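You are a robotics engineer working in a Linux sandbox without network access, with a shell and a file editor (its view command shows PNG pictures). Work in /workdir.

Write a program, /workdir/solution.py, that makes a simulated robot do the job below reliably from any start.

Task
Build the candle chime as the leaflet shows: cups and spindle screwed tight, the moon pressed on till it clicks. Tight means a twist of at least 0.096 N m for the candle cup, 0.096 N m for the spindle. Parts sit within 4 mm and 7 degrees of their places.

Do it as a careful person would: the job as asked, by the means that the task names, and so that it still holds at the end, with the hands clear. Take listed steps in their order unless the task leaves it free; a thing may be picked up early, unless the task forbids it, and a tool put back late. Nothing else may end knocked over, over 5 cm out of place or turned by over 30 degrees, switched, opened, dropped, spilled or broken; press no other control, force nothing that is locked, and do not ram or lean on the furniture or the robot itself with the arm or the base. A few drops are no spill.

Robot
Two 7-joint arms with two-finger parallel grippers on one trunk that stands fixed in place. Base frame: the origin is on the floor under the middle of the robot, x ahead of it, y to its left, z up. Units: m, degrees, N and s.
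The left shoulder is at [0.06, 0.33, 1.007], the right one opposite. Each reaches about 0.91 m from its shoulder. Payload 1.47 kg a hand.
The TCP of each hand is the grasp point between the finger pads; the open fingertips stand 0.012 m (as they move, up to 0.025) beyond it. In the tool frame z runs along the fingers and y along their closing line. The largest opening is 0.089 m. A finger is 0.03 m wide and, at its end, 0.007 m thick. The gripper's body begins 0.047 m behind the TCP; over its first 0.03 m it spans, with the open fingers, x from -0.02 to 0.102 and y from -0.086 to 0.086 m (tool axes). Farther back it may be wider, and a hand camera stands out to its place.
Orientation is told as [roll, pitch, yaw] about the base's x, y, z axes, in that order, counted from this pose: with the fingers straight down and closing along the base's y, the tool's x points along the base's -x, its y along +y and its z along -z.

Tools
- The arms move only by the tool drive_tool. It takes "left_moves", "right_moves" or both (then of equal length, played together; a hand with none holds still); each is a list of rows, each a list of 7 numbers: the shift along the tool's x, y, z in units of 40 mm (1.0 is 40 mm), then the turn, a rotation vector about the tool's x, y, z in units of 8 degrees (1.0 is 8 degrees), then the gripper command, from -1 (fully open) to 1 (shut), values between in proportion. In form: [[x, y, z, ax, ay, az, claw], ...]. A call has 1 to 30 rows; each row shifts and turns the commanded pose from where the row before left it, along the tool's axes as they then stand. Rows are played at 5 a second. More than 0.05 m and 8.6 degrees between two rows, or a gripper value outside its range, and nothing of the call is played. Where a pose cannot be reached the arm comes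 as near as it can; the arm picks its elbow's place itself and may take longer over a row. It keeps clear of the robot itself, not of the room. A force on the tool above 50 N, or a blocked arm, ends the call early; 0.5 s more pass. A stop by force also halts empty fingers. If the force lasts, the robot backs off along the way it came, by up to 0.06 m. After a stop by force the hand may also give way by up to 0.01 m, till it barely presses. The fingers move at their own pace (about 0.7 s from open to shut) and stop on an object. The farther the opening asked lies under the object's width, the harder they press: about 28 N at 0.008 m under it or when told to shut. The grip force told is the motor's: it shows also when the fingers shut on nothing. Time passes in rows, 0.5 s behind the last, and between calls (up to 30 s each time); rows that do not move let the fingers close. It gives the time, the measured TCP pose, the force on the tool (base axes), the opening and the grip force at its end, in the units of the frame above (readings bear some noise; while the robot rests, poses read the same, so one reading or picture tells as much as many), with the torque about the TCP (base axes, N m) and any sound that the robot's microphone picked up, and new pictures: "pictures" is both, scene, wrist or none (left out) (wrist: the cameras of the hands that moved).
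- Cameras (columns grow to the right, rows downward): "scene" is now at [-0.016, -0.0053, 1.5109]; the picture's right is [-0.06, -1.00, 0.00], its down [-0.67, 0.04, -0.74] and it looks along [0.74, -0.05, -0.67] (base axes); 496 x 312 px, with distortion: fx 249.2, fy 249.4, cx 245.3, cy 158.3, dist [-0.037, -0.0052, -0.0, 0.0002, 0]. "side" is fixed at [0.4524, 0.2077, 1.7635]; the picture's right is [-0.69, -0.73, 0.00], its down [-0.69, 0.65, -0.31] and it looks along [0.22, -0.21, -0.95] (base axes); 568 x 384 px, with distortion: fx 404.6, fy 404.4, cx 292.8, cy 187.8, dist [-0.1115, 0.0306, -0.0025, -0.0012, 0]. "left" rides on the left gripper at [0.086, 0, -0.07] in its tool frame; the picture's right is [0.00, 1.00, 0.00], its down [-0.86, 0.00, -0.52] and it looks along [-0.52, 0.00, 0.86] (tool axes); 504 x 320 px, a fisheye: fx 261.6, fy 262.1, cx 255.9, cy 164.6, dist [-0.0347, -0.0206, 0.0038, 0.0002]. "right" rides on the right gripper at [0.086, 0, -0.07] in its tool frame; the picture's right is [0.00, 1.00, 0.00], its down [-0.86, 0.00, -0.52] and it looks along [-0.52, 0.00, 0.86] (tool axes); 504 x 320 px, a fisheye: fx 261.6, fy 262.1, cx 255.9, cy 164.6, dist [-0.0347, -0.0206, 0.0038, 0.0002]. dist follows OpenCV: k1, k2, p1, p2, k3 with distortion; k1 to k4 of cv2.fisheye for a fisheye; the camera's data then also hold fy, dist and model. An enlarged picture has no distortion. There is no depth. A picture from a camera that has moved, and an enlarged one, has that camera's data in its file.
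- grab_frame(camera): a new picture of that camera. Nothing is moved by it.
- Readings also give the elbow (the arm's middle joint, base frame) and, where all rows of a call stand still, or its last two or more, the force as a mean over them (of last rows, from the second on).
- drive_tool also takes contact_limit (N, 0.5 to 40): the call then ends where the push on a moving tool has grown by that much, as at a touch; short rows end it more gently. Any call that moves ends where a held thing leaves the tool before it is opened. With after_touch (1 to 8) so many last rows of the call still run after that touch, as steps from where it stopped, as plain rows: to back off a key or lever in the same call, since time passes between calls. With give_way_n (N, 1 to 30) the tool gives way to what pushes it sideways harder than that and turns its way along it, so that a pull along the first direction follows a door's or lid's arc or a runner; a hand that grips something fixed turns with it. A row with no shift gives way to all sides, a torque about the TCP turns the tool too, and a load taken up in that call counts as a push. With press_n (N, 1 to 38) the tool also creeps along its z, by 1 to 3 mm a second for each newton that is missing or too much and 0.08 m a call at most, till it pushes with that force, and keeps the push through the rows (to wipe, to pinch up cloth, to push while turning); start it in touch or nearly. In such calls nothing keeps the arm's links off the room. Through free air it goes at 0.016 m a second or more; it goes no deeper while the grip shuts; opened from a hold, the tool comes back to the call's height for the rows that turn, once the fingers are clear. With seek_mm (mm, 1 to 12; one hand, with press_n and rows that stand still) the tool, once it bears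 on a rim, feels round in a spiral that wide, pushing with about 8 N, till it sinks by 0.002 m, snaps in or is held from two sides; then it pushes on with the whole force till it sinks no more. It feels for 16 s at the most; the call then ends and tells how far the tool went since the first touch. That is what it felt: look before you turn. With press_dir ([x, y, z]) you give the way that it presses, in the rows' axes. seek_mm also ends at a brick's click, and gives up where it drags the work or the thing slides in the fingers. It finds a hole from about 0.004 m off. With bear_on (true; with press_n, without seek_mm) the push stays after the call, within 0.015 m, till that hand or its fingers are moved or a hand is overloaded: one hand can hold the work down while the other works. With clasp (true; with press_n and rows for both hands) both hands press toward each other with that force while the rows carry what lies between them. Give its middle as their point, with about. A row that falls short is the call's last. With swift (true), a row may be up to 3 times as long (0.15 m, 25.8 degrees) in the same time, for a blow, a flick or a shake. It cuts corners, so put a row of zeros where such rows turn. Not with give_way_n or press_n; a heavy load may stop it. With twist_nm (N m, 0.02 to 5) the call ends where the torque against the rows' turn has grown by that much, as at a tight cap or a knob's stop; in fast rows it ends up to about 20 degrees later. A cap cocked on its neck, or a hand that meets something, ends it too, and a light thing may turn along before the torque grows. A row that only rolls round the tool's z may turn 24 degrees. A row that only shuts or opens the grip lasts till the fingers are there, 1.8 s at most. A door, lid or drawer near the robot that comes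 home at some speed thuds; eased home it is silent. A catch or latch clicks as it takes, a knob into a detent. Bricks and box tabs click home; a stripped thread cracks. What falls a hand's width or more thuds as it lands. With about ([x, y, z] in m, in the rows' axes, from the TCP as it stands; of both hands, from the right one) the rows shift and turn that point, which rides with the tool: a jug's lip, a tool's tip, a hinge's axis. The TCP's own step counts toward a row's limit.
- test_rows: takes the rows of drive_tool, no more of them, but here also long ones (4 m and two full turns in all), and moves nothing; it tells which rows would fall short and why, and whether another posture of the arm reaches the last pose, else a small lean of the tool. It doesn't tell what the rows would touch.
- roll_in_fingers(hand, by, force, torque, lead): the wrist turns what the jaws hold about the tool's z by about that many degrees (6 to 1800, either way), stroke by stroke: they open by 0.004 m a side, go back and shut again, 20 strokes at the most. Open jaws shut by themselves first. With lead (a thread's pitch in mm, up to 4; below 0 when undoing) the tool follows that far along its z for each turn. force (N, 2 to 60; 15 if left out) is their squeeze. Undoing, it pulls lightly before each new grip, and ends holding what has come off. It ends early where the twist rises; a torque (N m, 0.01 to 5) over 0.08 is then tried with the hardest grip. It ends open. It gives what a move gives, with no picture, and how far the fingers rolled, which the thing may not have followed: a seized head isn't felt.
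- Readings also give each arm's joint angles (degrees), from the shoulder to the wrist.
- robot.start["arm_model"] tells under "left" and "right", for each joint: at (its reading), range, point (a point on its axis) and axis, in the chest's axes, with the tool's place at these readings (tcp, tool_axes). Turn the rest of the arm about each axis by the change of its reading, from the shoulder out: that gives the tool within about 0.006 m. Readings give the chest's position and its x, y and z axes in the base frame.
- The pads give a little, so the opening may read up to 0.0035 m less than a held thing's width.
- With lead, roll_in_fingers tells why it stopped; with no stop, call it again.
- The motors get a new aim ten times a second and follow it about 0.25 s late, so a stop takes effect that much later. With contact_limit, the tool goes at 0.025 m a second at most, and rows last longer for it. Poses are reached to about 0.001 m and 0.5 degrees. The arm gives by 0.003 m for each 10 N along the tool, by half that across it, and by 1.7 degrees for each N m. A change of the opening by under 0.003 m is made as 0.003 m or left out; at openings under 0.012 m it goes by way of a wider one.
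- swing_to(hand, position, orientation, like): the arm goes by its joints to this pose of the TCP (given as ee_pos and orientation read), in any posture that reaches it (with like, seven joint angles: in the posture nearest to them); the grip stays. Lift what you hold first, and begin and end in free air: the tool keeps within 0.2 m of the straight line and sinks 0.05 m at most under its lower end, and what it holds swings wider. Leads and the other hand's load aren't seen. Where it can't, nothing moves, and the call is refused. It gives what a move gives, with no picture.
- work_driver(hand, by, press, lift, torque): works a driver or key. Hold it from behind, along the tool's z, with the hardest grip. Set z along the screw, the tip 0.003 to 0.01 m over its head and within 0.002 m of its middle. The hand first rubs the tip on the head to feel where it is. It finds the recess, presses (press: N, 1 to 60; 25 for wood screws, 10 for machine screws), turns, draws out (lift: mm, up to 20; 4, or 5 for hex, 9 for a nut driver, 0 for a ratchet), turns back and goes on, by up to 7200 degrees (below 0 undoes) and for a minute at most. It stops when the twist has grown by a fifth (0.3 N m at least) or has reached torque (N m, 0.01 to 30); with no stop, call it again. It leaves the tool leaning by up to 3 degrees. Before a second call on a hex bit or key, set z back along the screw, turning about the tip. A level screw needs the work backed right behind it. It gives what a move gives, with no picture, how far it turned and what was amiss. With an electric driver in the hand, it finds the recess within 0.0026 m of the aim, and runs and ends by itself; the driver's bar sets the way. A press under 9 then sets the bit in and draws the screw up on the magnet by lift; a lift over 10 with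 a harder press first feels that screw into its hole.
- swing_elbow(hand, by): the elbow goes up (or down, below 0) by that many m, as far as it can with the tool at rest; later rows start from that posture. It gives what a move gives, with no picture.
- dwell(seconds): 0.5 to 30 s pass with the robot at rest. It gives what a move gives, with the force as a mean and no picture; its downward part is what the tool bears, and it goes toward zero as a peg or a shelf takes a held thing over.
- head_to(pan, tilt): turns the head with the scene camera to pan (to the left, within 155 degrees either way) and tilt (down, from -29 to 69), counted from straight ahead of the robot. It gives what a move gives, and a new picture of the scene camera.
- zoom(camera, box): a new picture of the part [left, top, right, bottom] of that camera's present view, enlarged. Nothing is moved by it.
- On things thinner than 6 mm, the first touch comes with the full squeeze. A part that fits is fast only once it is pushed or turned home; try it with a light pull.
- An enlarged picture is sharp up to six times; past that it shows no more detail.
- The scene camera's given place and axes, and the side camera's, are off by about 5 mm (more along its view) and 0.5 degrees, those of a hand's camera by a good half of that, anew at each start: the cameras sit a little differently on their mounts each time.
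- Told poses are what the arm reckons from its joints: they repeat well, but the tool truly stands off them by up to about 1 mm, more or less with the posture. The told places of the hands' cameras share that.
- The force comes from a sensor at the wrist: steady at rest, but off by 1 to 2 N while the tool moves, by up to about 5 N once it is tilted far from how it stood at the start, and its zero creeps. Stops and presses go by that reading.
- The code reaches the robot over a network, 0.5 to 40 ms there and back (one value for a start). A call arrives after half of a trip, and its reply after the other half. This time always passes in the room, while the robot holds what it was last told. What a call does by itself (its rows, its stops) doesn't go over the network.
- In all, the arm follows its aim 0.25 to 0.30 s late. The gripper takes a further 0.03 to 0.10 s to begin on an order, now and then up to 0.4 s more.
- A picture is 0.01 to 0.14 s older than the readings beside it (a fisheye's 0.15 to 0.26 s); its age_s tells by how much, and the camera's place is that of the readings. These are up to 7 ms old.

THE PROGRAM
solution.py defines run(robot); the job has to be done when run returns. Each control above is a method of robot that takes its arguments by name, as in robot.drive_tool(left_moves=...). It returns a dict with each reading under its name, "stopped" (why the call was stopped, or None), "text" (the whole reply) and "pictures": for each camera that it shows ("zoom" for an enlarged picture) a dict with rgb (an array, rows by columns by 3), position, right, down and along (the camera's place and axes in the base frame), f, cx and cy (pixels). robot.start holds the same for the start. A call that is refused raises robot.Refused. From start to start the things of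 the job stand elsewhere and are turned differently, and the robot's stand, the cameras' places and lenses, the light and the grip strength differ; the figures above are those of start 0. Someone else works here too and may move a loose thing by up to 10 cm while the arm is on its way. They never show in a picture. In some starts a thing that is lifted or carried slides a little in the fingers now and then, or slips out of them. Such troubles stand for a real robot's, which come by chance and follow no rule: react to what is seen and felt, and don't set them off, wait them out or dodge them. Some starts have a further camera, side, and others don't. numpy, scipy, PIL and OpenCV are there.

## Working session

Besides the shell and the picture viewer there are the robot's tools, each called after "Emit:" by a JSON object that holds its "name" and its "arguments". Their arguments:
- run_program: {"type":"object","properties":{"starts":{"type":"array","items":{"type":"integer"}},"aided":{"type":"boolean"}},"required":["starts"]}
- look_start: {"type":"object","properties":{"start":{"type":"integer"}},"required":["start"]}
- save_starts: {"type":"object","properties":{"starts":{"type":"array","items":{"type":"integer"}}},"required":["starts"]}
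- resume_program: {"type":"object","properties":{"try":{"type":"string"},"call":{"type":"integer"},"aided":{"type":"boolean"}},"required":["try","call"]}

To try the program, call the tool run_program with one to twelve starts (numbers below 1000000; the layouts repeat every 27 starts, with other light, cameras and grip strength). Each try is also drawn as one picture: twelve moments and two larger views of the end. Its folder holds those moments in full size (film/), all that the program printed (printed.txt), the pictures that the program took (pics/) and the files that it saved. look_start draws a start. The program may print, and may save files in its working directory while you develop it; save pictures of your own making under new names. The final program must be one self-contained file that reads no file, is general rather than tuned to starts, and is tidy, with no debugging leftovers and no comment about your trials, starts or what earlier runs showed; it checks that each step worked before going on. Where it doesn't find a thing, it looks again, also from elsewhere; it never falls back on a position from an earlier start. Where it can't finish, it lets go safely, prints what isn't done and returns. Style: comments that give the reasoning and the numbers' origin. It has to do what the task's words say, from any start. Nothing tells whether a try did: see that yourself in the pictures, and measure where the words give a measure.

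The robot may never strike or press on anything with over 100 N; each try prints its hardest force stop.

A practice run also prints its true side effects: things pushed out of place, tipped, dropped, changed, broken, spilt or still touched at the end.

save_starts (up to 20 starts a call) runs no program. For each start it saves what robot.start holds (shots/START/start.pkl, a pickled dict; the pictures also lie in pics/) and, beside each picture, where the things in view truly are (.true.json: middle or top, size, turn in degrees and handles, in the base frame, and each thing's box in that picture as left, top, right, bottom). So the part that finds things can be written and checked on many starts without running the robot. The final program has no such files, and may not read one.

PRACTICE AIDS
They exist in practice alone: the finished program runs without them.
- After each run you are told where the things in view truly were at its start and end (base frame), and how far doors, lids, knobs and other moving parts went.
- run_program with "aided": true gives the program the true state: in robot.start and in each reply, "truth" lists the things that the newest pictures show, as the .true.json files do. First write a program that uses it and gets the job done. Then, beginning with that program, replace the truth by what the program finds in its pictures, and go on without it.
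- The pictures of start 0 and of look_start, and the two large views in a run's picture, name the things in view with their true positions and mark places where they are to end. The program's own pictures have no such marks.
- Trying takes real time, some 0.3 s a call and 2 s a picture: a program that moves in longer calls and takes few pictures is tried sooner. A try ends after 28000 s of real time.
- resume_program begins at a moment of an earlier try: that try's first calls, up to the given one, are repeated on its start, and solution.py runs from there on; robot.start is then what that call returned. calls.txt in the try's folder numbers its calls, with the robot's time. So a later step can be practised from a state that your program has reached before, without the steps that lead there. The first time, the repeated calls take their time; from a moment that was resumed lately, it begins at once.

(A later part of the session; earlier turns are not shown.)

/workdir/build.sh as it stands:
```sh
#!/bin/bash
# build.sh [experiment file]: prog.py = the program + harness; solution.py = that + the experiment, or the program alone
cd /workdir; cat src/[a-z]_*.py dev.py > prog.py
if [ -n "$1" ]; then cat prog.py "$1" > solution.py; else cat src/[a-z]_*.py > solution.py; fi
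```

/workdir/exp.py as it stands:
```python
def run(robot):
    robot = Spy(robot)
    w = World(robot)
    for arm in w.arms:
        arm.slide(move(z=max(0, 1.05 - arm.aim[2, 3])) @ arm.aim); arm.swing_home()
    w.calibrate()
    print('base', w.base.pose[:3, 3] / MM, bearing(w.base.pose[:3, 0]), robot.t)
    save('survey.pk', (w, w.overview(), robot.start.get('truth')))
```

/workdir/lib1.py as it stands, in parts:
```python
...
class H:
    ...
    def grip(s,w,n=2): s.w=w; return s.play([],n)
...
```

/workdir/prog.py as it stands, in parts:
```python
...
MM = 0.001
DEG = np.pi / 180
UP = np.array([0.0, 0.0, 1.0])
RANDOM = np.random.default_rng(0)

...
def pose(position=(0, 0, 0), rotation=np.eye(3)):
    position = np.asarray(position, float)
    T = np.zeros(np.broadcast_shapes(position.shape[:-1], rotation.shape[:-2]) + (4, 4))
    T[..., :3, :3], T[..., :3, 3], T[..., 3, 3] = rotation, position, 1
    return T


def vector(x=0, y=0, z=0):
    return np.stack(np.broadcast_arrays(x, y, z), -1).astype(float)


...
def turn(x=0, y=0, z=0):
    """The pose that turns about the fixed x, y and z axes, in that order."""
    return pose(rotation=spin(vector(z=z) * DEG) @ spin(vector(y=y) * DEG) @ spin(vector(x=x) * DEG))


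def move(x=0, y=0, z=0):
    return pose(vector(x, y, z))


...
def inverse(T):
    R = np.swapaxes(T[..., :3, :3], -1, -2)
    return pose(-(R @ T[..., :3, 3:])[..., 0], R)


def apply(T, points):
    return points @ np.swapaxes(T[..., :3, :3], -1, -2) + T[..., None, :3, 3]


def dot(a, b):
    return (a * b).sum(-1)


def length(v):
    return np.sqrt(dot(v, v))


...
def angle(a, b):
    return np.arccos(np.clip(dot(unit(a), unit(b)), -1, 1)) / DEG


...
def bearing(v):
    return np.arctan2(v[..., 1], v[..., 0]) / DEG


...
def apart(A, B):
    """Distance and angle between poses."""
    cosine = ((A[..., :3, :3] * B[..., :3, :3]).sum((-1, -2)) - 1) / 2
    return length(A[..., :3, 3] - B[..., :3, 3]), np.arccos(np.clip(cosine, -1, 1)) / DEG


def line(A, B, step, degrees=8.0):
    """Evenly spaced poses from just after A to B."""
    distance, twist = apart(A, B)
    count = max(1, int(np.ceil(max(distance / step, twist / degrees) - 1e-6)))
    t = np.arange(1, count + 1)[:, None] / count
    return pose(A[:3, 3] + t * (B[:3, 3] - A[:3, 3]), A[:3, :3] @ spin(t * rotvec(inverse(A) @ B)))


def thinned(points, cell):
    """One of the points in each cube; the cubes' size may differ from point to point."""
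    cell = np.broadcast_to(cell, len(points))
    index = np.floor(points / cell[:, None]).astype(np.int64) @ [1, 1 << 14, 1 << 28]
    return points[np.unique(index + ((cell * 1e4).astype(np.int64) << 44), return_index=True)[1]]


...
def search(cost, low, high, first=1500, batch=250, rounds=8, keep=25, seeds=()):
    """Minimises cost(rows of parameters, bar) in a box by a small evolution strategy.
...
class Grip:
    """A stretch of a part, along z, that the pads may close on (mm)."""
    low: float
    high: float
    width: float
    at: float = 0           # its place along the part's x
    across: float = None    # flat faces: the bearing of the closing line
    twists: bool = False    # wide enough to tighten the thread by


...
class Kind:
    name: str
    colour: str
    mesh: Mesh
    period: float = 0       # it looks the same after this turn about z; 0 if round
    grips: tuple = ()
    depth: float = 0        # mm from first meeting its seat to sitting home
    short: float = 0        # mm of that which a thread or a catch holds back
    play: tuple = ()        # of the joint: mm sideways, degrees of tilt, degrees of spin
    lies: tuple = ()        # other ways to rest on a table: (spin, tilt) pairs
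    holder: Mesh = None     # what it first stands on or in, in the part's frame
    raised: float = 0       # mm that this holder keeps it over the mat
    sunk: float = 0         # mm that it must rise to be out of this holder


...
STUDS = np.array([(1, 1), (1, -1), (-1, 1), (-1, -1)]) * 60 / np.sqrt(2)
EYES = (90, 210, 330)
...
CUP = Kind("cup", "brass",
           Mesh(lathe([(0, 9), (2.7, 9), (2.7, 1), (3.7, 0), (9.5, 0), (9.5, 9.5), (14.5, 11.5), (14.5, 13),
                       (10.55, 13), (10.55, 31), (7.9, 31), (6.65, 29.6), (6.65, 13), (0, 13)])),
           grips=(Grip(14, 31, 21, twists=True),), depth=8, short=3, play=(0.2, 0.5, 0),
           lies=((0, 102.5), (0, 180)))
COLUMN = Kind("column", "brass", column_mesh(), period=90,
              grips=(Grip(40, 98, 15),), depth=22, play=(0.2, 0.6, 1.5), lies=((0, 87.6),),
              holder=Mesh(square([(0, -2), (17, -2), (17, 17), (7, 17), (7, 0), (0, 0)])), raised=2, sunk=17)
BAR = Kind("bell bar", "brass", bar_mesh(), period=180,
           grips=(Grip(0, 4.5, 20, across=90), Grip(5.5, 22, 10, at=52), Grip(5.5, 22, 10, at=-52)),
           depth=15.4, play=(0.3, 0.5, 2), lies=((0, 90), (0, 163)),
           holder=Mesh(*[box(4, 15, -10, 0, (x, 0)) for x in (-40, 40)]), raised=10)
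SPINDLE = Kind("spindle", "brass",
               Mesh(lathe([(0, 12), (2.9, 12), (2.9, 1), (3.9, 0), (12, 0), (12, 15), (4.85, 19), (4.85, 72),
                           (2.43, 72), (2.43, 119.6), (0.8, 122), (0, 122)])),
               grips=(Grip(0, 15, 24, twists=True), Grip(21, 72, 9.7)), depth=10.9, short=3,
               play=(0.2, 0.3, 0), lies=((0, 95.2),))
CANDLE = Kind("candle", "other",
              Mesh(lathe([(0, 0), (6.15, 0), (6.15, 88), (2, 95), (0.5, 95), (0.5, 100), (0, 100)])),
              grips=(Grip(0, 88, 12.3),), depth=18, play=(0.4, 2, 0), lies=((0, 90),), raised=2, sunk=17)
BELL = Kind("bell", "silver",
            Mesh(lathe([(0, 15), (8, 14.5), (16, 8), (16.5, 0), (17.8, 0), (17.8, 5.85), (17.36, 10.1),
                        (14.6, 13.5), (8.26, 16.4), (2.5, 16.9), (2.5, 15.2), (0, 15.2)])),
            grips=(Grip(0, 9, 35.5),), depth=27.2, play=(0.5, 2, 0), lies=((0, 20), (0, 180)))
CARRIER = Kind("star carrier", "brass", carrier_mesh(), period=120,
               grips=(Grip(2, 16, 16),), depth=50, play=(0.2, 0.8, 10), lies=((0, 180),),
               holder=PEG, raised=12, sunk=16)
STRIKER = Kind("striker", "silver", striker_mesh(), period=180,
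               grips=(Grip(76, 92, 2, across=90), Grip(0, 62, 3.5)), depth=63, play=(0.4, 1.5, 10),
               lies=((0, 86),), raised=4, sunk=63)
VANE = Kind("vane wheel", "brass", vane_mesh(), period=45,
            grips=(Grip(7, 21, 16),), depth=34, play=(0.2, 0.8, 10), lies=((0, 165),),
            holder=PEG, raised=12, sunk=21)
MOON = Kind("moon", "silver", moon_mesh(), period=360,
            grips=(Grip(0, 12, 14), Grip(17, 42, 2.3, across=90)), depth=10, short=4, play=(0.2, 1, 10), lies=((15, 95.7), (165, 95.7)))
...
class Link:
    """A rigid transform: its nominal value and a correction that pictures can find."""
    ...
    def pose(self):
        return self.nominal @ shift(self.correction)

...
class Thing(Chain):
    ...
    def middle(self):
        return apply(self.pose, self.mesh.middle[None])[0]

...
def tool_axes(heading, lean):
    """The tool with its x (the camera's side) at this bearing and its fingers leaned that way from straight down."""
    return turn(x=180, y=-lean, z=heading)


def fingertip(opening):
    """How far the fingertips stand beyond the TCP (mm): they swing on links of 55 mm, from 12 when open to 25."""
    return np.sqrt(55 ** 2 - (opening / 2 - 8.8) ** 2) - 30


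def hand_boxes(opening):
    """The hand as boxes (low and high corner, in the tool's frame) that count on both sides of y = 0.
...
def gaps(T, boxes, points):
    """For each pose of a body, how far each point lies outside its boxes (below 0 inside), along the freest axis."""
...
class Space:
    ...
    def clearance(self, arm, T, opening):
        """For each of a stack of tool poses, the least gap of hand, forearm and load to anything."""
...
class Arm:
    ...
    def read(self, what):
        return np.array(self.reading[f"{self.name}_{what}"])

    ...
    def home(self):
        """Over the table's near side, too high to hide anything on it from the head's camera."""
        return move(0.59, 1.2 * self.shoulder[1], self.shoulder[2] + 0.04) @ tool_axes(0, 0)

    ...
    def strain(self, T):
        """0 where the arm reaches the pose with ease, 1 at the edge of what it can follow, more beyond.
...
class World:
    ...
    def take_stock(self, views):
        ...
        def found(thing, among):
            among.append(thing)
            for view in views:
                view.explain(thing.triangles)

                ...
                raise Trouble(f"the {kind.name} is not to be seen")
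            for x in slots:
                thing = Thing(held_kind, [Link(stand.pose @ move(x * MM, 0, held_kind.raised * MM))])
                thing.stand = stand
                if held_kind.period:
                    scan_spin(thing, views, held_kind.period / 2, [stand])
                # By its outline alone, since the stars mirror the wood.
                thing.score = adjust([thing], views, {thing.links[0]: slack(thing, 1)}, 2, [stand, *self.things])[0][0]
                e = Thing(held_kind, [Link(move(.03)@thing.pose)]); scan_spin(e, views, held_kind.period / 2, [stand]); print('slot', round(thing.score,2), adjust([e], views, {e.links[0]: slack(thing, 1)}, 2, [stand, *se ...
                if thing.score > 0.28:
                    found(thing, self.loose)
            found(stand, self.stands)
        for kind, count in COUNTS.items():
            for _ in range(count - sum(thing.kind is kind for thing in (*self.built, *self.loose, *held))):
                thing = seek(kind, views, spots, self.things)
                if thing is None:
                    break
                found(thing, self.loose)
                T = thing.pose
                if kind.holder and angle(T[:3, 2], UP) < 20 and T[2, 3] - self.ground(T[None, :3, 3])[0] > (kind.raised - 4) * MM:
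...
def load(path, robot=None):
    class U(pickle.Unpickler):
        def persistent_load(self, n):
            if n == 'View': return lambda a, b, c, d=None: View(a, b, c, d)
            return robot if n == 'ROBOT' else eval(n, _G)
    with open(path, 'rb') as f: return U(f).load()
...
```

```bash
cd /workdir; python - <<'EOF'
s=open('src/e_world.py').read()
a=s.index("                e = Thing(held_kind"); b=s.index("                    found(thing, self.loose)\n            found(stand")
s=s[:a]+"                if thing.score > 0.5:\n"+s[b:]
open('src/e_world.py','w').write(s)
s=open('src/b_kit.py').read()
s=s.replace("""    at: float = 0           # its place along the part's x
    across: float = None    # flat faces: the bearing of the closing line
    twists: bool = False    # wide enough to tighten the thread by
""","""    flat: bool = False      # two faces across the part's y; else a round stretch
    at: float = 0           # where a round stretch's axis lies along the part's x

    def points(self, mesh):
        \"\"\"Where the pads can bear, seen along their closing line.\"\"\"
        if not self.flat:
            return vector(self.at, 0, np.linspace(self.low, self.high, 40)) * MM
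        x, y, z = mesh.skin.T / MM
        return mesh.skin[(abs(y - self.width / 2) < 0.3) & (z >= self.low) & (z <= self.high)] * (1, 0, 1)
""")
s=s.replace(", twists=True","").replace("across=90","flat=True")
s=s.replace("    grips: tuple = ()\n","    grips: tuple = ()       # a thread is tightened by the first\n")
s=s.replace("Grip(76, 92, 2,","Grip(70, 96, 2,")
open('src/b_kit.py','w').write(s)
EOF
cat > src/f_plan.py <<'EOF'


# ------------------------------------------------------------------ planning

STAND_OFF = 55 * MM     # from here the hand's camera sees a part past the fingertips
HOVER = 15 * MM         # over the top of a seat, while the part's place in the fingers is still unsure


@dataclass
class Plan:
    """How one arm holds a part along a path."""
    arm: Arm
    grip: Grip
    hold: np.ndarray        # the tool's pose in the part's frame
    opening: float          # mm, to reach round the part and to let go of it
    path: np.ndarray        # the part's poses, from where it is taken to where it is let go
    cost: float


def shortfall(value, least, wanted, weight=1):
    """A cost: 0 from the wanted value up, the weight at the least, and steep and forbidding below that."""
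    short = np.maximum(wanted - value, 0) / (wanted - least)
    return np.where(short > 1, FORBIDDEN + np.minimum(short, 30), weight * short ** 2)


def plan_hold(arm, kind, grip, path_of, space):
    """The best way for the arm to hold the part by this grip along one of the paths.

    path_of(rows of three numbers from 0 to 1) gives stacks of the part's poses and a cost for each.
    """
    points, skin, tip = grip.points(kind.mesh), thinned(kind.mesh.skin, kind.mesh.radius / 20 + MM), fingertip(grip.width) * MM
    backs = move(z=-STAND_OFF * np.array([0.25, 0.6, 1]))

    def decode(rows):
        heading, lean, x, z, pad_x, pad_z, margin = rows.T[:7]
        heading = 180 * (abs(heading) > 90) if grip.flat else heading
        return move(x, 0, z) @ tool_axes(heading, lean) @ move(-pad_x, 0, -pad_z), grip.width + 2 * margin, *path_of(rows[:, 7:])

    def cost(rows, bar):
        hold, opening, path, total = decode(rows)
        # The pads are 30 by 37 mm; their outer 1.5 mm are not counted on. The length that they bear on steadies the part.
        x, _, z = np.moveaxis(apply(inverse(hold), points), -1, 0)
        bearing_ = np.clip(np.min([15 * MM - abs(x), tip - z, z - tip + 37 * MM], 0) / (1.5 * MM) - 0.5, 0, 1) + 1e-9
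        centre = bearing_ @ points / bearing_.sum(1, keepdims=True)
        steady = np.sqrt(12 * dot(bearing_, length(points - centre[:, None]) ** 2) / (bearing_.sum(1) + 0.5))
        whole = length(np.ptp(points, axis=0))
        total = total + shortfall(steady, min(5 * MM, 0.35 * whole), min(22 * MM, 0.9 * whole), 2)
        total += (length(centre - kind.mesh.middle * (0, 0, 1)) / 0.06) ** 2 + shortfall(rows[:, 6], 2, 7, 0.7)
        total += 0.3 * (rows[:, 1] / 60) ** 2

        tools = path @ hold[:, None]
        ends = tools[:, [0, -1]]
        tools = np.concatenate([tools, (ends[:, :, None] @ backs).reshape(len(rows), -1, 4, 4)], 1)
        total += shortfall(-arm.strain(tools).max(1), -0.9, 0, 2)

        # The dearer checks come last, and only for what may still win. The part itself: it must not stand out
        # of the gripped width near the pads, and must pass the open fingers.
        checks = [lambda i: shortfall(gaps(hold[i], hand_boxes(grip.width + 5), skin).min(1), 1.2 * MM, 2.3 * MM),
                  *(lambda i, back=back: shortfall(gaps(hold[i] @ back, hand_boxes(opening[i]), skin).min(1), MM, 2 * MM, 0.3) for back in backs),
                  *(lambda i, k=k: shortfall(space.clearance(arm, ends[i, k], grip.width), MM, 5 * MM, 0.5) for k in (0, 1)),
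                  *(lambda i, k=k: shortfall(space.clearance(arm, tools[i, k], opening[i]), MM, 6 * MM, 0.5) for k in range(tools.shape[1]))]
        for done, check in enumerate(checks):
            i = total < min(bar, np.sort(total)[:150][-1] + FORBIDDEN / 2)
            total[i] += check(i) if i.any() else 0
            total[~i] += FORBIDDEN
        return total

    (x_low, _, z_low), (x_high, _, z_high) = points.min(0), points.max(0)
    rows, value = search(cost, (-180, -75, x_low, z_low, -14 * MM, tip - 30 * MM, 2.5, 0, 0, 0),
                         (180, 95, x_high, z_high, 14 * MM, tip, 8, 1, 1, 1), first=4000, batch=300, rounds=12)
    hold, opening, path, _ = decode(rows[None])
    return Plan(arm, grip, hold[0], max(opening[0], 13), path[0], value)


def carrying(thing, goal, kind_spins=True):
    """Paths that lift the thing out of where it is and lower it into the goal, turned by any of its symmetries."""
    kind, start = thing.kind, thing.pose
    up = start[:3, 2] if thing.stand else UP
    lifts = pose(np.outer((0, 0.5, 1), up) * (kind.sunk * MM * bool(thing.stand) + HOVER)) @ start

    def path_of(u):
        spins = 360 * u[:, 0] if not kind.period else kind.period * np.floor(u[:, 0] * 360 / kind.period)
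        # Where the hand can't follow it all the way, a part may be let go a little early; it then slides home.
        early = u[:, 1] * min(0.3 * kind.depth, 6) * (not kind.short)
        heights = np.stack([kind.depth + HOVER / MM + 0 * early, kind.depth / 2 + early, kind.short + early], 1) * MM
        lowering = goal @ turn(z=spins[:, None]) @ move(z=heights)
        return np.concatenate([np.repeat(lifts[None], len(u), 0), lowering], 1), early / 4
    return path_of


def twisting(thing, degrees):
    """Paths that turn the thing about its axis: by the degrees, or by as much of them as the arm can in one stroke."""
    def path_of(u):
        sweep = np.sign(degrees) * np.minimum(abs(degrees), 30 + 130 * u[:, 0])
        return thing.pose @ turn(z=np.outer(sweep, np.linspace(0, 1, 7))), 2 * min(abs(degrees), 160) / abs(sweep) - 2
    return path_of
EOF
sed -i 's/^RANDOM = np.random.default_rng(0)/FORBIDDEN = 50      # a cost from here up marks what must not be done\nRANDOM = np.random.default_rng(0)/' src/a_geometry.py
./build.sh exp.py
cat > p1.py <<'EOF'
from prog import *
import sys,time
def seats(w):
    B=lambda k,p,T: Thing(k,p.links+[Link(T)])
    base=w.base
    cups=[B(CUP,base,move(x*MM,y*MM,8*MM)) for x,y in STUDS]; yield from cups
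    col=B(COLUMN,base,move(z=8*MM)); yield col
    bar=B(BAR,col,move(z=119.6*MM)@turn(z=90)); yield bar
    sp=B(SPINDLE,col,move(z=124.1*MM)); yield sp
    for c in cups: yield B(CANDLE,c,move(z=13*MM))
    for x in (-52,52): yield B(BELL,bar,move(x*MM,0,6.8*MM))
    car=B(CARRIER,sp,move(z=72*MM)@turn(z=-150)); yield car
    for e in EYES: yield B(STRIKER,car,move(78*MM*np.cos(e*DEG),78*MM*np.sin(e*DEG),-53*MM))
    yield B(VANE,sp,move(z=88*MM))
    yield B(MOON,sp,move(z=112*MM)@turn(z=90))
def show(p):
    T=p.path[[0,-1]]@p.hold; z=p.hold[:3,2]
    return '%s w%.0f c%5.1f lean %3d head %4d>%4d tcp(%3.0f,%3.0f) op %2.0f'%(p.arm.name[0],p.grip.width,p.cost,np.arctan2(-p.hold[2,0]*-1,-z[2])/DEG,*(bearing(T[:,:3,1])+90+180)%360-180,length(p.hold[:2,3])/MM,p.hold[2,3]/MM,p.opening)
if __name__=='__main__':
  for f in sys.argv[1:]:
    w=load(f+'/world.pk'); print(f)
    for s in seats(w):
        t0=time.time()
        t=min((t for t in w.loose if t.kind is s.kind),key=lambda t:length(t.middle-s.middle))
        space=w.space([t.middle,s.middle],without=[t])
        ps=sorted((plan_hold(a,t.kind,g,carrying(t,s.pose),space) for a in w.arms for g in t.kind.grips[:2]),key=lambda p:p.cost)
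        print(' %-8s'%s.kind.name[:8],(t.middle[:2]/MM).round(),'t%d'%angle(t.pose[:3,2],UP),'%.0fs'%(time.time()-t0),' | '.join(show(p) if i==0 or p.cost<50 else '%d'%p.cost for i,p in enumerate(ps[:2])),flush=True)
        w.loose.remove(t); w.built.append(s)
        if s.kind in (CUP,SPINDLE):
            t0=time.time(); space=w.space([s.middle],without=[s])
            ps=sorted((plan_hold(a,s.kind,s.kind.grips[0],twisting(s,-1000),space) for a in w.arms),key=lambda p:p.cost)
            print('     twist %.0fs'%(time.time()-t0),' | '.join(show(p) for p in ps),flush=True)
EOF
time python p1.py runs/017_start59
```

```text
runs/017_start59
 cup      [674. 164.] t0 6s l w21 c  0.4 lean -21 head -127>-175 tcp( 14, 39) op 36 | r w21 c  0.7 lean  64 head   74>  72 tcp( 11, 40) op 34
     twist 6s l w21 c  3.3 lean  21 head   17> -68 tcp( 13, 40) op 27 | r w21 c 52.2 lean  30 head   95> -42 tcp(  0, 45) op 36
 cup      [ 671. -200.] t0 5s r w21 c  0.1 lean  11 head  126>  27 tcp(  7, 40) op 35 | l w21 c  0.8 lean  70 head  -11>  -1 tcp( 17, 39) op 30
     twist 6s r w21 c  1.6 lean  18 head   79> -38 tcp(  4, 42) op 33 | l w21 c 52.8 lean -42 head -156>  93 tcp(  7, 45) op 33
 cup      [515. -76.] t0 4s l w21 c  0.0 lean   1 head  -24> -24 tcp( 11, 40) op 37 | r w21 c  0.0 lean   2 head  -71>  22 tcp( 10, 40) op 36
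     twist 4s l w21 c  0.3 lean  11 head   47>-105 tcp(  7, 40) op 35 | r w21 c  0.6 lean  11 head   96> -43 tcp(  9, 40) op 32
 cup      [649. 337.] t0 6s l w21 c  0.2 lean -14 head   72> 175 tcp(  7, 41) op 36 | 55
     twist 6s r w21 c  0.0 lean   0 head  115> -44 tcp( 14, 40) op 37 | l w21 c  1.7 lean  20 head   21> -91 tcp(  4, 45) op 33
 column   [668. 220.] t0 6s l w15 c  0.0 lean  18 head  -98>  -7 tcp( 14, 81) op 31 | r w15 c  0.5 lean  72 head   71> -17 tcp( 20, 77) op 30
 bell bar [837. -41.] t1 13s l w10 c  2.8 lean  70 head  -43> -44 tcp( 66, 31) op 25 | 52
 spindle  [ 651. -300.] t0 12s r w10 c  0.0 lean  16 head  -60>  23 tcp(  2, 75) op 25 | r w24 c  1.7 lean -35 head  105>-101 tcp(  2, 33) op 36
     twist 6s r w24 c 55.0 lean -33 head  -74> 133 tcp(  1, 37) op 36 | l w24 c 55.4 lean -31 head -165>  86 tcp(  1, 37) op 39
 candle   [738. 289.] t0 10s l w12 c 53.1 lean   0 head -151>   7 tcp(  7, 73) op 28 | 55
 candle   [688. 290.] t0 9s r w12 c 52.3 lean -58 head -109> -82 tcp( 17, 69) op 22 | 54
 candle   [638. 290.] t0 7s l w12 c  0.0 lean   8 head -113>  -4 tcp(  6, 57) op 28 | r w12 c  1.2 lean  78 head   67> -18 tcp( 21, 70) op 28
 candle   [587. 290.] t0 6s l w12 c  0.0 lean -15 head  -89> 176 tcp( 13, 58) op 26 | r w12 c  0.5 lean  70 head   20>  75 tcp( 19, 52) op 27
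 bell     [593.  92.] t8 6s r w36 c  1.4 lean  -8 head  112>-125 tcp(  2, 26) op 52 | l w36 c  2.6 lean -45 head   99>-171 tcp(  7, 30) op 46
 bell     [529. 104.] t20 6s l w36 c  0.9 lean -20 head  -28> 115 tcp(  3, 26) op 52 | r w36 c  1.8 lean  32 head    0> -21 tcp(  1, 30) op 43
 star car [ 751. -239.] t0 5s r w16 c  0.7 lean  18 head  -34>  25 tcp( 11, 28) op 29 | 53
 striker  [ 701. -375.] t0 20s r w2 c  0.5 lean  26 head  -62>  29 tcp(  6,102) op 16 | 54
 striker  [ 641. -375.] t0 20s r w2 c  0.9 lean  33 head  -86>  29 tcp( 11,100) op 18 | 53
 striker  [ 581. -375.] t0 17s r w2 c  0.4 lean  10 head   72>  29 tcp(  5,102) op 17 | 54
 vane whe [792. 199.] t0 6s l w16 c  0.2 lean -33 head -145> 124 tcp(  2, 37) op 32 | 52
 moon     [ 737. -359.] t94 27s r w14 c369.4 lean -73 head -173> 127 tcp( 24,  5) op 23 | 434
real	3m40.484s
user	3m38.888s
sys	0m1.770s
```

```bash
cd /workdir; python - <<'EOF'
s=open('src/f_plan.py').read()
s=s.replace("""        total += (length(centre - kind.mesh.middle * (0, 0, 1)) / 0.06) ** 2 + shortfall(rows[:, 6], 2, 7, 0.7)
        total += 0.3 * (rows[:, 1] / 60) ** 2

        tools = path @ hold[:, None]
""","""        # Friction alone bears the weight's torque about the closing line.
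        lever = dot(np.cross(UP, (path @ hold[:, None])[:, 0, :3, 1]), (path[:, 0, :3, :3] @ (kind.mesh.middle * UP - centre)[..., None])[..., 0])
        total += (lever / 0.02) ** 2 + shortfall(rows[:, 6], 2, 7, 0.7) + 0.3 * (rows[:, 1] / 60) ** 2

        tools = path @ hold[:, None]
        total += 0.3 * (apart(tools, arm.home)[1] / 120).mean(1) ** 2
""")
open('src/f_plan.py','w').write(s)
EOF
./build.sh exp.py
cat > p2.py <<'EOF'
from p1 import *
import prog
def explain(f):
    """runs the planner f() and prints the terms of the best row"""
    old=prog.search; sf=prog.shortfall
    def s2(cost,*a,**k):
        r,v=old(cost,*a,**k); log=[]
        def sf2(value,least,wanted,weight=1):
            x=float(np.ravel(value)[0]); log.append(('!' if x<least else '')+'%.1f'%(x/MM if abs(wanted)<.1 and wanted>0 else x)); return np.zeros(len(value))
        prog.shortfall=sf2; cost(r[None],np.inf); prog.shortfall=sf
        print('      steady',log[0],'marg',log[1],'strain',log[2],'self',*log[3:7],'closed',*log[7:9],'path',*log[9:-6],'backs',*log[-6:],'u',r[7:])
        return r,v
    prog.search=s2; p=f(); prog.search=old; print('   ',show(p)); return p
def upto(f,n):
    w=load(f+'/world.pk'); ss=list(seats(w))
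    for s in ss[:n]:
        w.loose.remove(min((t for t in w.loose if t.kind is s.kind),key=lambda t:length(t.middle-s.middle))); w.built.append(s)
    return w,ss
if __name__=='__main__':
    w,ss=upto('runs/017_start59',7); s=ss[6]; space=w.space([s.middle],without=[s])
    for a in w.arms: explain(lambda:plan_hold(a,s.kind,s.kind.grips[0],twisting(s,-1000),space))
    print('candles')
    for s in ss[7:9]:
        t=min((t for t in w.loose if t.kind is CANDLE),key=lambda t:t.middle[0]); space=w.space([t.middle,s.middle],without=[t])
        for a in w.arms: explain(lambda:plan_hold(a,s.kind,s.kind.grips[0],carrying(t,s.pose),space))
    print('moon')
    w,ss=upto('runs/017_start59',18); s=ss[18]; t=w.loose[0]; space=w.space([t.middle,s.middle],without=[t]); print(t.pose)
    explain(lambda:plan_hold(w.arms[1],s.kind,s.kind.grips[0],carrying(t,s.pose),space))
EOF
python p2.py
```

```text
      steady 5.4 marg 7.2 strain !-1.2 self 2.2 7.2 14.4 14.4 closed 2.9 2.9 path 3.2 3.3 3.4 3.4 4.3 5.9 6.4 backs 9.2 16.0 27.7 11.3 22.5 25.2 u [0.65 0.3  0.25]
    l w24 c 55.0 lean  35 head   17> -97 tcp(  3, 37) op 38
      steady 5.0 marg 7.2 strain -0.7 self 2.6 7.7 14.4 14.4 closed 3.3 2.9 path 6.8 6.8 6.4 5.9 5.4 4.7 3.6 backs 11.3 23.3 25.4 11.6 20.5 21.4 u [0.03 0.79 0.42]
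    r w24 c 11.3 lean -33 head  -82>-116 tcp(  3, 36) op 38
candles
      steady 22.9 marg 4.0 strain -0.3 self 2.6 4.1 11.2 33.2 closed 17.3 12.9 path 15.8 15.9 16.8 1.2 5.1 12.9 backs 17.6 25.3 44.0 12.9 12.9 12.9 u [0.57 0.   0.43]
    l w12 c  1.5 lean  66 head   71> -83 tcp( 18, 68) op 20
      steady 23.3 marg 7.9 strain !-3.2 self 2.7 8.1 8.1 8.1 closed 10.1 5.9 path 10.1 12.4 12.5 12.1 6.7 5.9 backs 13.3 13.5 14.8 11.2 13.9 15.2 u [0.32 0.   0.23]
    r w12 c 53.7 lean  -3 head -115>  -2 tcp( 14, 62) op 28
      steady 17.5 marg 2.7 strain -0.4 self 2.5 4.2 17.9 37.2 closed 3.9 4.7 path 3.9 17.3 19.0 2.6 5.7 4.7 backs 6.3 7.1 7.1 7.1 14.4 17.5 u [0.79 0.   0.61]
    l w12 c  2.2 lean  78 head   90>  15 tcp( 22, 45) op 18
      steady 20.4 marg 5.4 strain -0.2 self 2.5 5.4 13.1 30.7 closed 5.2 5.6 path 5.2 17.6 28.0 2.2 12.8 5.6 backs 8.6 17.8 35.0 9.4 9.6 9.6 u [0.17 0.   0.13]
    r w12 c  1.1 lean  70 head   20>  81 tcp( 20, 50) op 23
moon
[[-0.02  0.09  1.    0.72]
 [ 0.97 -0.26  0.04 -0.36]
 [ 0.26  0.96 -0.08  0.76]
 [ 0.    0.    0.    1.  ]]
      steady 6.5 marg 5.0 strain -0.4 self !-1.1 4.5 23.7 45.7 closed !-1.3 3.4 path !-3.7 3.8 3.8 11.0 5.4 5.1 backs 3.9 3.9 6.7 5.1 9.4 9.4 u [0.29 0.87 0.69]
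    r w14 c159.7 lean  95 head    5> -44 tcp( 24, 17) op 24
```

```bash
cd /workdir; python - <<'EOF'
s=open('src/f_plan.py').read()
s=s.replace("FORBIDDEN + np.minimum(short, 30), weight","FORBIDDEN * np.minimum(short, 8), weight")
s=s.replace("def plan_hold(arm, kind, grip, path_of, space):","def plan_hold(arm, kind, grip, leans, path_of, space):")
s=s.replace("by this grip along one of the paths.","by this grip, leaned within a range, along one of the paths.")
s=s.replace("np.sort(total)[:150][-1] + FORBIDDEN / 2)","np.sort(total)[:100][-1] + FORBIDDEN)")
s=s.replace("for done, check in enumerate(checks):","for check in checks:")
s=s.replace("(-180, -75, x_low","(-180, leans[0], x_low").replace("(180, 95, x_high","(180, leans[1], x_high").replace("first=4000, batch=300, rounds=12","first=2000, batch=200, rounds=12")
s=s.replace("2 * min(abs(degrees), 160) / abs(sweep) - 2","4 - 4 * abs(sweep) / min(abs(degrees), 160)")
s=s.replace("def carrying(thing, goal, kind_spins=True):","""def best_plan(arms, thing, grips, path_of, space):
    \"\"\"The best plan of any arm, grip and lean, likeliest first; None if none is allowed.\"\"\"
    best = None
    arms = sorted(arms, key=lambda arm: length(thing.middle - arm.shoulder))
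    for leans, grip, arm in itertools.product(((-10, 40), (40, 95), (-75, -10)), grips, arms):
        plan = plan_hold(arm, thing.kind, grip, leans, path_of, space)
        if plan.cost < (best.cost if best else FORBIDDEN):
            best = plan
        if best and best.cost < 1.5:
            break
    return best


def carrying(thing, goal):""")
open('src/f_plan.py','w').write(s)
s=open('src/a_geometry.py').read()
s=s.replace("FORBIDDEN = 50 ","FORBIDDEN = 10 ")
open('src/a_geometry.py','w').write(s)
s=open('p1.py').read()
a=s.index("        t=min((t for t in w.loose")
s=s[:a]+'''        if KINDS and s.kind.name not in KINDS:
            w.loose.remove(min((t for t in w.loose if t.kind is s.kind),key=lambda t:length(t.middle-s.middle))); w.built.append(s); continue
        t=min((t for t in w.loose if t.kind is s.kind),key=lambda t:t.middle[0] if t.stand else length(t.middle-s.middle))
        space=w.space([t.middle,s.middle],without=[t])
        p=best_plan(w.arms,t,t.kind.grips,carrying(t,s.pose),space)
        out=' %-8s'%s.kind.name[:8]+'(%4d %4d) t%-3d'%(*t.middle[:2]/MM,angle(t.pose[:3,2],UP))+' %2.0fs '%(time.time()-t0)+(show(p) if p else 'NONE')
        w.loose.remove(t); w.built.append(s)
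        if s.kind in (CUP,SPINDLE) and TWIST:
            t0=time.time(); space=w.space([s.middle],without=[s])
            p=best_plan(w.arms,s,s.kind.grips[:1],twisting(s,-1000),space)
            out+=' || twist %.0fs '%(time.time()-t0)+(show(p) if p else 'NONE')
        print(out,flush=True)
'''
s=s.replace("import sys,time","import sys,time,os\nKINDS=[k for k in os.environ.get('K','').split(',') if k]; TWIST=not os.environ.get('NT')")
open('p1.py','w').write(s)
EOF
./build.sh exp.py; export OMP_NUM_THREADS=1; time (python p1.py runs/016_start34 > o1.txt & python p1.py runs/016_start35 > o2.txt; wait); cat o1.txt o2.txt
```

```text
runs/016_start34
 cup     ( 552 -137) t0    2s r w21 c  0.6 lean  40 head  -52>  68 tcp(  5, 45) op 37 || twist 9s l w21 c  2.3 lean  18 head   23> -68 tcp(  8, 41) op 33
 cup     ( 640 -207) t0    2s r w21 c  0.2 lean  21 head  -65>  -5 tcp(  3, 45) op 35 || twist 9s r w21 c  2.7 lean  20 head   64> -16 tcp(  1, 44) op 32
 cup     ( 509  246) t0    2s l w21 c  0.1 lean  -4 head   -2>  59 tcp(  5, 40) op 35 || twist 2s l w21 c  0.1 lean   0 head   79> -80 tcp(  3, 40) op 36
 cup     ( 602  432) t1    1s l w21 c  0.1 lean   8 head   82> -11 tcp(  1, 41) op 37 || twist 2s r w21 c  0.1 lean   4 head  108> -51 tcp( 11, 40) op 35
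 column  ( 667  270) t0    3s l w15 c  0.1 lean  10 head   59> -34 tcp( 12, 86) op 30
 bell bar( 836    9) t0   34s r w10 c  4.1 lean  31 head    3>   3 tcp( 57, 31) op 23
 spindle ( 651 -249) t0    2s r w24 c  1.0 lean  38 head  -64>  77 tcp(  4, 33) op 40 || twist 9s r w24 c  5.1 lean  53 head   95>  65 tcp( 11, 32) op 40
 candle  ( 587  340) t0    6s l w12 c  1.2 lean  63 head   81> -83 tcp( 18, 61) op 19
 candle  ( 637  340) t0    7s l w12 c  1.2 lean  78 head   84>  21 tcp( 22, 46) op 22
 candle  ( 687  340) t0    2s l w12 c  0.0 lean   1 head   -1>  -1 tcp( 13, 85) op 28
 candle  ( 737  339) t0    3s l w12 c  0.0 lean   8 head   -3>  -3 tcp( 12, 83) op 28
 bell    ( 678  175) t7   16s l w36 c  2.9 lean  57 head  -72>  25 tcp( 12, 29) op 50
 bell    ( 517 -258) t32   6s l w36 c  0.4 lean  31 head  -12> -82 tcp(  0, 28) op 49
 star car( 751 -188) t0    2s r w16 c  0.9 lean  26 head   64>   4 tcp( 11, 27) op 29
 striker ( 580 -324) t0    2s r w2 c  0.3 lean  27 head   74>  29 tcp( 14, 99) op 18
 striker ( 640 -324) t0    2s r w2 c  1.0 lean  35 head  -83>  29 tcp( 19, 97) op 16
 striker ( 700 -324) t0    2s r w2 c  0.1 lean  14 head  -62>  29 tcp(  7,101) op 16
 vane whe( 792  249) t0    2s l w16 c  0.4 lean  31 head  -50> -50 tcp(  1, 37) op 28
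 moon    ( 785 -319) t3   28s NONE
runs/016_start35
 cup     ( 685   49) t0    1s l w21 c  1.4 lean  30 head   48> -17 tcp(  2, 45) op 34 || twist 10s r w21 c  1.8 lean  17 head   80> -42 tcp( 10, 40) op 36
 cup     ( 681 -277) t0    2s r w21 c  0.0 lean   4 head  -24>  21 tcp( 11, 40) op 35 || twist 2s r w21 c  0.9 lean  16 head   84> -59 tcp(  4, 43) op 34
 cup     ( 603 -374) t0    2s r w21 c  0.0 lean   0 head   -7>  -7 tcp(  2, 40) op 37 || twist 1s r w21 c  0.1 lean   0 head   80> -79 tcp(  1, 40) op 35
 cup     ( 728  268) t2    2s l w21 c  1.0 lean  26 head  -87> -38 tcp(  1, 45) op 34 || twist 2s r w21 c  0.1 lean   0 head   91> -68 tcp( 14, 40) op 35
 column  ( 667  119) t0    2s l w15 c  0.5 lean  33 head   27> -66 tcp( 14, 84) op 29
 bell bar( 836 -140) t0   36s r w10 c  2.0 lean  58 head  -13> -13 tcp( 56, 35) op 26
 spindle ( 652 -400) t0    2s r w24 c  1.1 lean  37 head  -67> -58 tcp(  3, 33) op 39 || twist 11s r w24 c  4.7 lean -33 head  -86>-118 tcp(  2, 34) op 40
 candle  ( 586  189) t0    8s r w12 c  0.8 lean  83 head   -7> -40 tcp( 22, 45) op 26
 candle  ( 637  189) t0    9s r w12 c  0.9 lean  66 head    4>  82 tcp( 19, 67) op 21
 candle  ( 686  189) t0    2s l w12 c  0.1 lean  16 head  -60> -13 tcp( 13, 81) op 28
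 candle  ( 736  189) t0    2s l w12 c  0.3 lean  31 head  -56> -11 tcp( 13, 85) op 26
 bell    ( 717   -8) t2   16s r w36 c  2.0 lean  42 head  -27>  62 tcp(  5, 30) op 49
 bell    ( 528 -367) t35  16s r w36 c  3.2 lean -41 head  -35> 133 tcp(  5, 31) op 45
 star car( 752 -338) t0    2s r w16 c  0.6 lean  13 head  -39>  20 tcp( 13, 27) op 31
 striker ( 582 -475) t0    2s r w2 c  0.3 lean  20 head -102>  29 tcp( 11,100) op 16
 striker ( 642 -475) t0    2s r w2 c  0.2 lean  26 head  -83>  29 tcp( 14, 98) op 15
 striker ( 702 -475) t0    2s r w2 c  0.1 lean   7 head  -58>  29 tcp(  3,102) op 16
 vane whe( 791   99) t0    2s l w16 c  1.1 lean  40 head  -54> -54 tcp(  5, 37) op 30
 moon    ( 654 -359) t95  30s NONE
real	2m45.467s
user	5m16.761s
sys	0m0.779s
```

```bash
cd /workdir; python - <<'EOF'
s=open('src/f_plan.py').read()
s=s.replace("def carrying(thing, goal):","def carrying(thing, goal, period):").replace("turned by any of its symmetries","turned by any multiple of the period")
s=s.replace("360 * u[:, 0] if not kind.period else kind.period * np.floor(u[:, 0] * 360 / kind.period)","period * np.floor(u[:, 0] * 360 / period) if period else 360 * u[:, 0]")
open('src/f_plan.py','w').write(s)
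s=open('p1.py').read()
s=s.replace("carrying(t,s.pose)","carrying(t,s.pose,t.kind.period%360)")
open('p1.py','w').write(s)
EOF
./build.sh exp.py; cat > p3.py <<'EOF'
from p2 import *
w,ss=upto('runs/016_start35',7); s=ss[6]; space=w.space([s.middle],without=[s])
for L in ((-10,40),(40,95),(-75,-10)): explain(lambda:plan_hold(w.arms[1],s.kind,s.kind.grips[0],L,twisting(s,-1000),space))
for f in ('runs/016_start34','runs/016_start35'):
    w,ss=upto(f,18); s=ss[18]; t=w.loose[0]; space=w.space([t.middle,s.middle],without=[t]); print(t.pose)
    for L in ((-10,40),(40,95),(-75,-10)): explain(lambda:plan_hold(w.arms[1],s.kind,s.kind.grips[0],L,carrying(t,s.pose,0),space))
EOF
python p3.py
```

```text
      steady 5.9 marg 7.5 strain -0.1 self 2.5 8.0 14.6 14.6 closed 2.6 3.4 path 3.5 4.6 5.0 4.8 4.6 5.1 6.1 backs 6.9 9.0 19.9 10.4 16.0 16.0 u [0.   0.16 0.8 ]
    r w24 c  5.6 lean  40 head  -29> -59 tcp(  5, 36) op 39
      steady 8.3 marg 7.8 strain -0.2 self 2.5 7.9 15.0 15.0 closed 2.2 2.6 path 6.7 6.9 6.6 6.1 5.8 5.5 4.5 backs 10.3 19.3 19.8 9.4 14.5 14.5 u [0.03 0.07 0.82]
    r w24 c  4.7 lean  40 head   93>  59 tcp(  5, 33) op 40
      steady 8.8 marg 7.7 strain -0.1 self 2.6 7.7 14.8 14.8 closed 2.3 2.8 path 6.6 6.9 6.4 6.0 5.6 4.9 3.8 backs 10.9 22.2 26.6 9.7 20.9 20.9 u [0.01 0.21 0.53]
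    r w24 c  4.7 lean -31 head  -87>-119 tcp(  1, 33) op 39
[[ 0.01  1.    0.01  0.79]
 [-1.    0.01 -0.06 -0.32]
 [-0.06 -0.01  1.    0.75]
 [ 0.    0.    0.    1.  ]]
      steady 6.8 marg 4.7 strain -0.6 self 1.8 4.0 5.1 19.0 closed 2.2 3.4 path 2.1 4.5 5.7 15.5 7.1 6.3 backs 4.4 13.2 22.3 10.3 29.4 51.4 u [0.73 0.57 0.88]
    r w14 c  2.9 lean  24 head  -60>  22 tcp(  3, 32) op 23
      steady 7.1 marg 3.1 strain !-1.0 self 2.5 5.0 5.9 22.1 closed 1.5 3.4 path 1.0 1.1 3.5 12.1 6.1 5.5 backs 4.6 18.6 29.2 9.9 29.1 42.2 u [0.7  0.07 0.85]
    r w14 c 13.9 lean  40 head  -72>  -1 tcp(  5, 31) op 20
      steady 6.9 marg 5.8 strain -0.8 self 2.1 5.5 7.0 19.1 closed 1.4 3.5 path 1.1 1.9 6.5 15.4 7.0 6.2 backs 4.5 11.1 21.4 10.9 29.4 51.4 u [0.31 0.14 0.41]
    r w14 c  4.2 lean -25 head -116> 174 tcp(  2, 32) op 26
[[ 0.85 -0.18  0.49  0.64]
 [ 0.45 -0.2  -0.87 -0.34]
 [ 0.25  0.96 -0.09  0.76]
 [ 0.    0.    0.    1.  ]]
      steady !2.7 marg 7.7 strain !-3.2 self !-3.0 2.1 2.1 8.9 closed !-81.3 !-0.7 path !-81.3 !-73.8 !-66.3 11.2 4.4 4.4 backs !-79.0 !-75.8 !-72.2 9.1 18.3 40.3 u [0.91 0.77 0.5 ]
    r w14 c272.7 lean  20 head  -65>  -4 tcp( 10, 22) op 29
      steady !3.2 marg 2.5 strain -0.1 self !-2.6 6.6 25.1 47.1 closed 4.2 1.1 path 3.7 11.2 18.7 9.5 2.2 1.4 backs 17.2 33.2 33.2 3.9 7.6 7.6 u [0.25 0.38 0.82]
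    r w14 c 25.3 lean  95 head  -59>  62 tcp( 25, 10) op 19
      steady !1.6 marg 7.2 strain -0.5 self 1.6 5.7 20.6 40.3 closed 3.4 1.1 path 3.0 10.5 18.0 8.5 3.5 2.5 backs 12.3 19.2 25.2 5.9 11.7 18.5 u [0.15 0.77 0.  ]
    r w14 c 16.9 lean -64 head  118>-135 tcp( 27, 10) op 28
```

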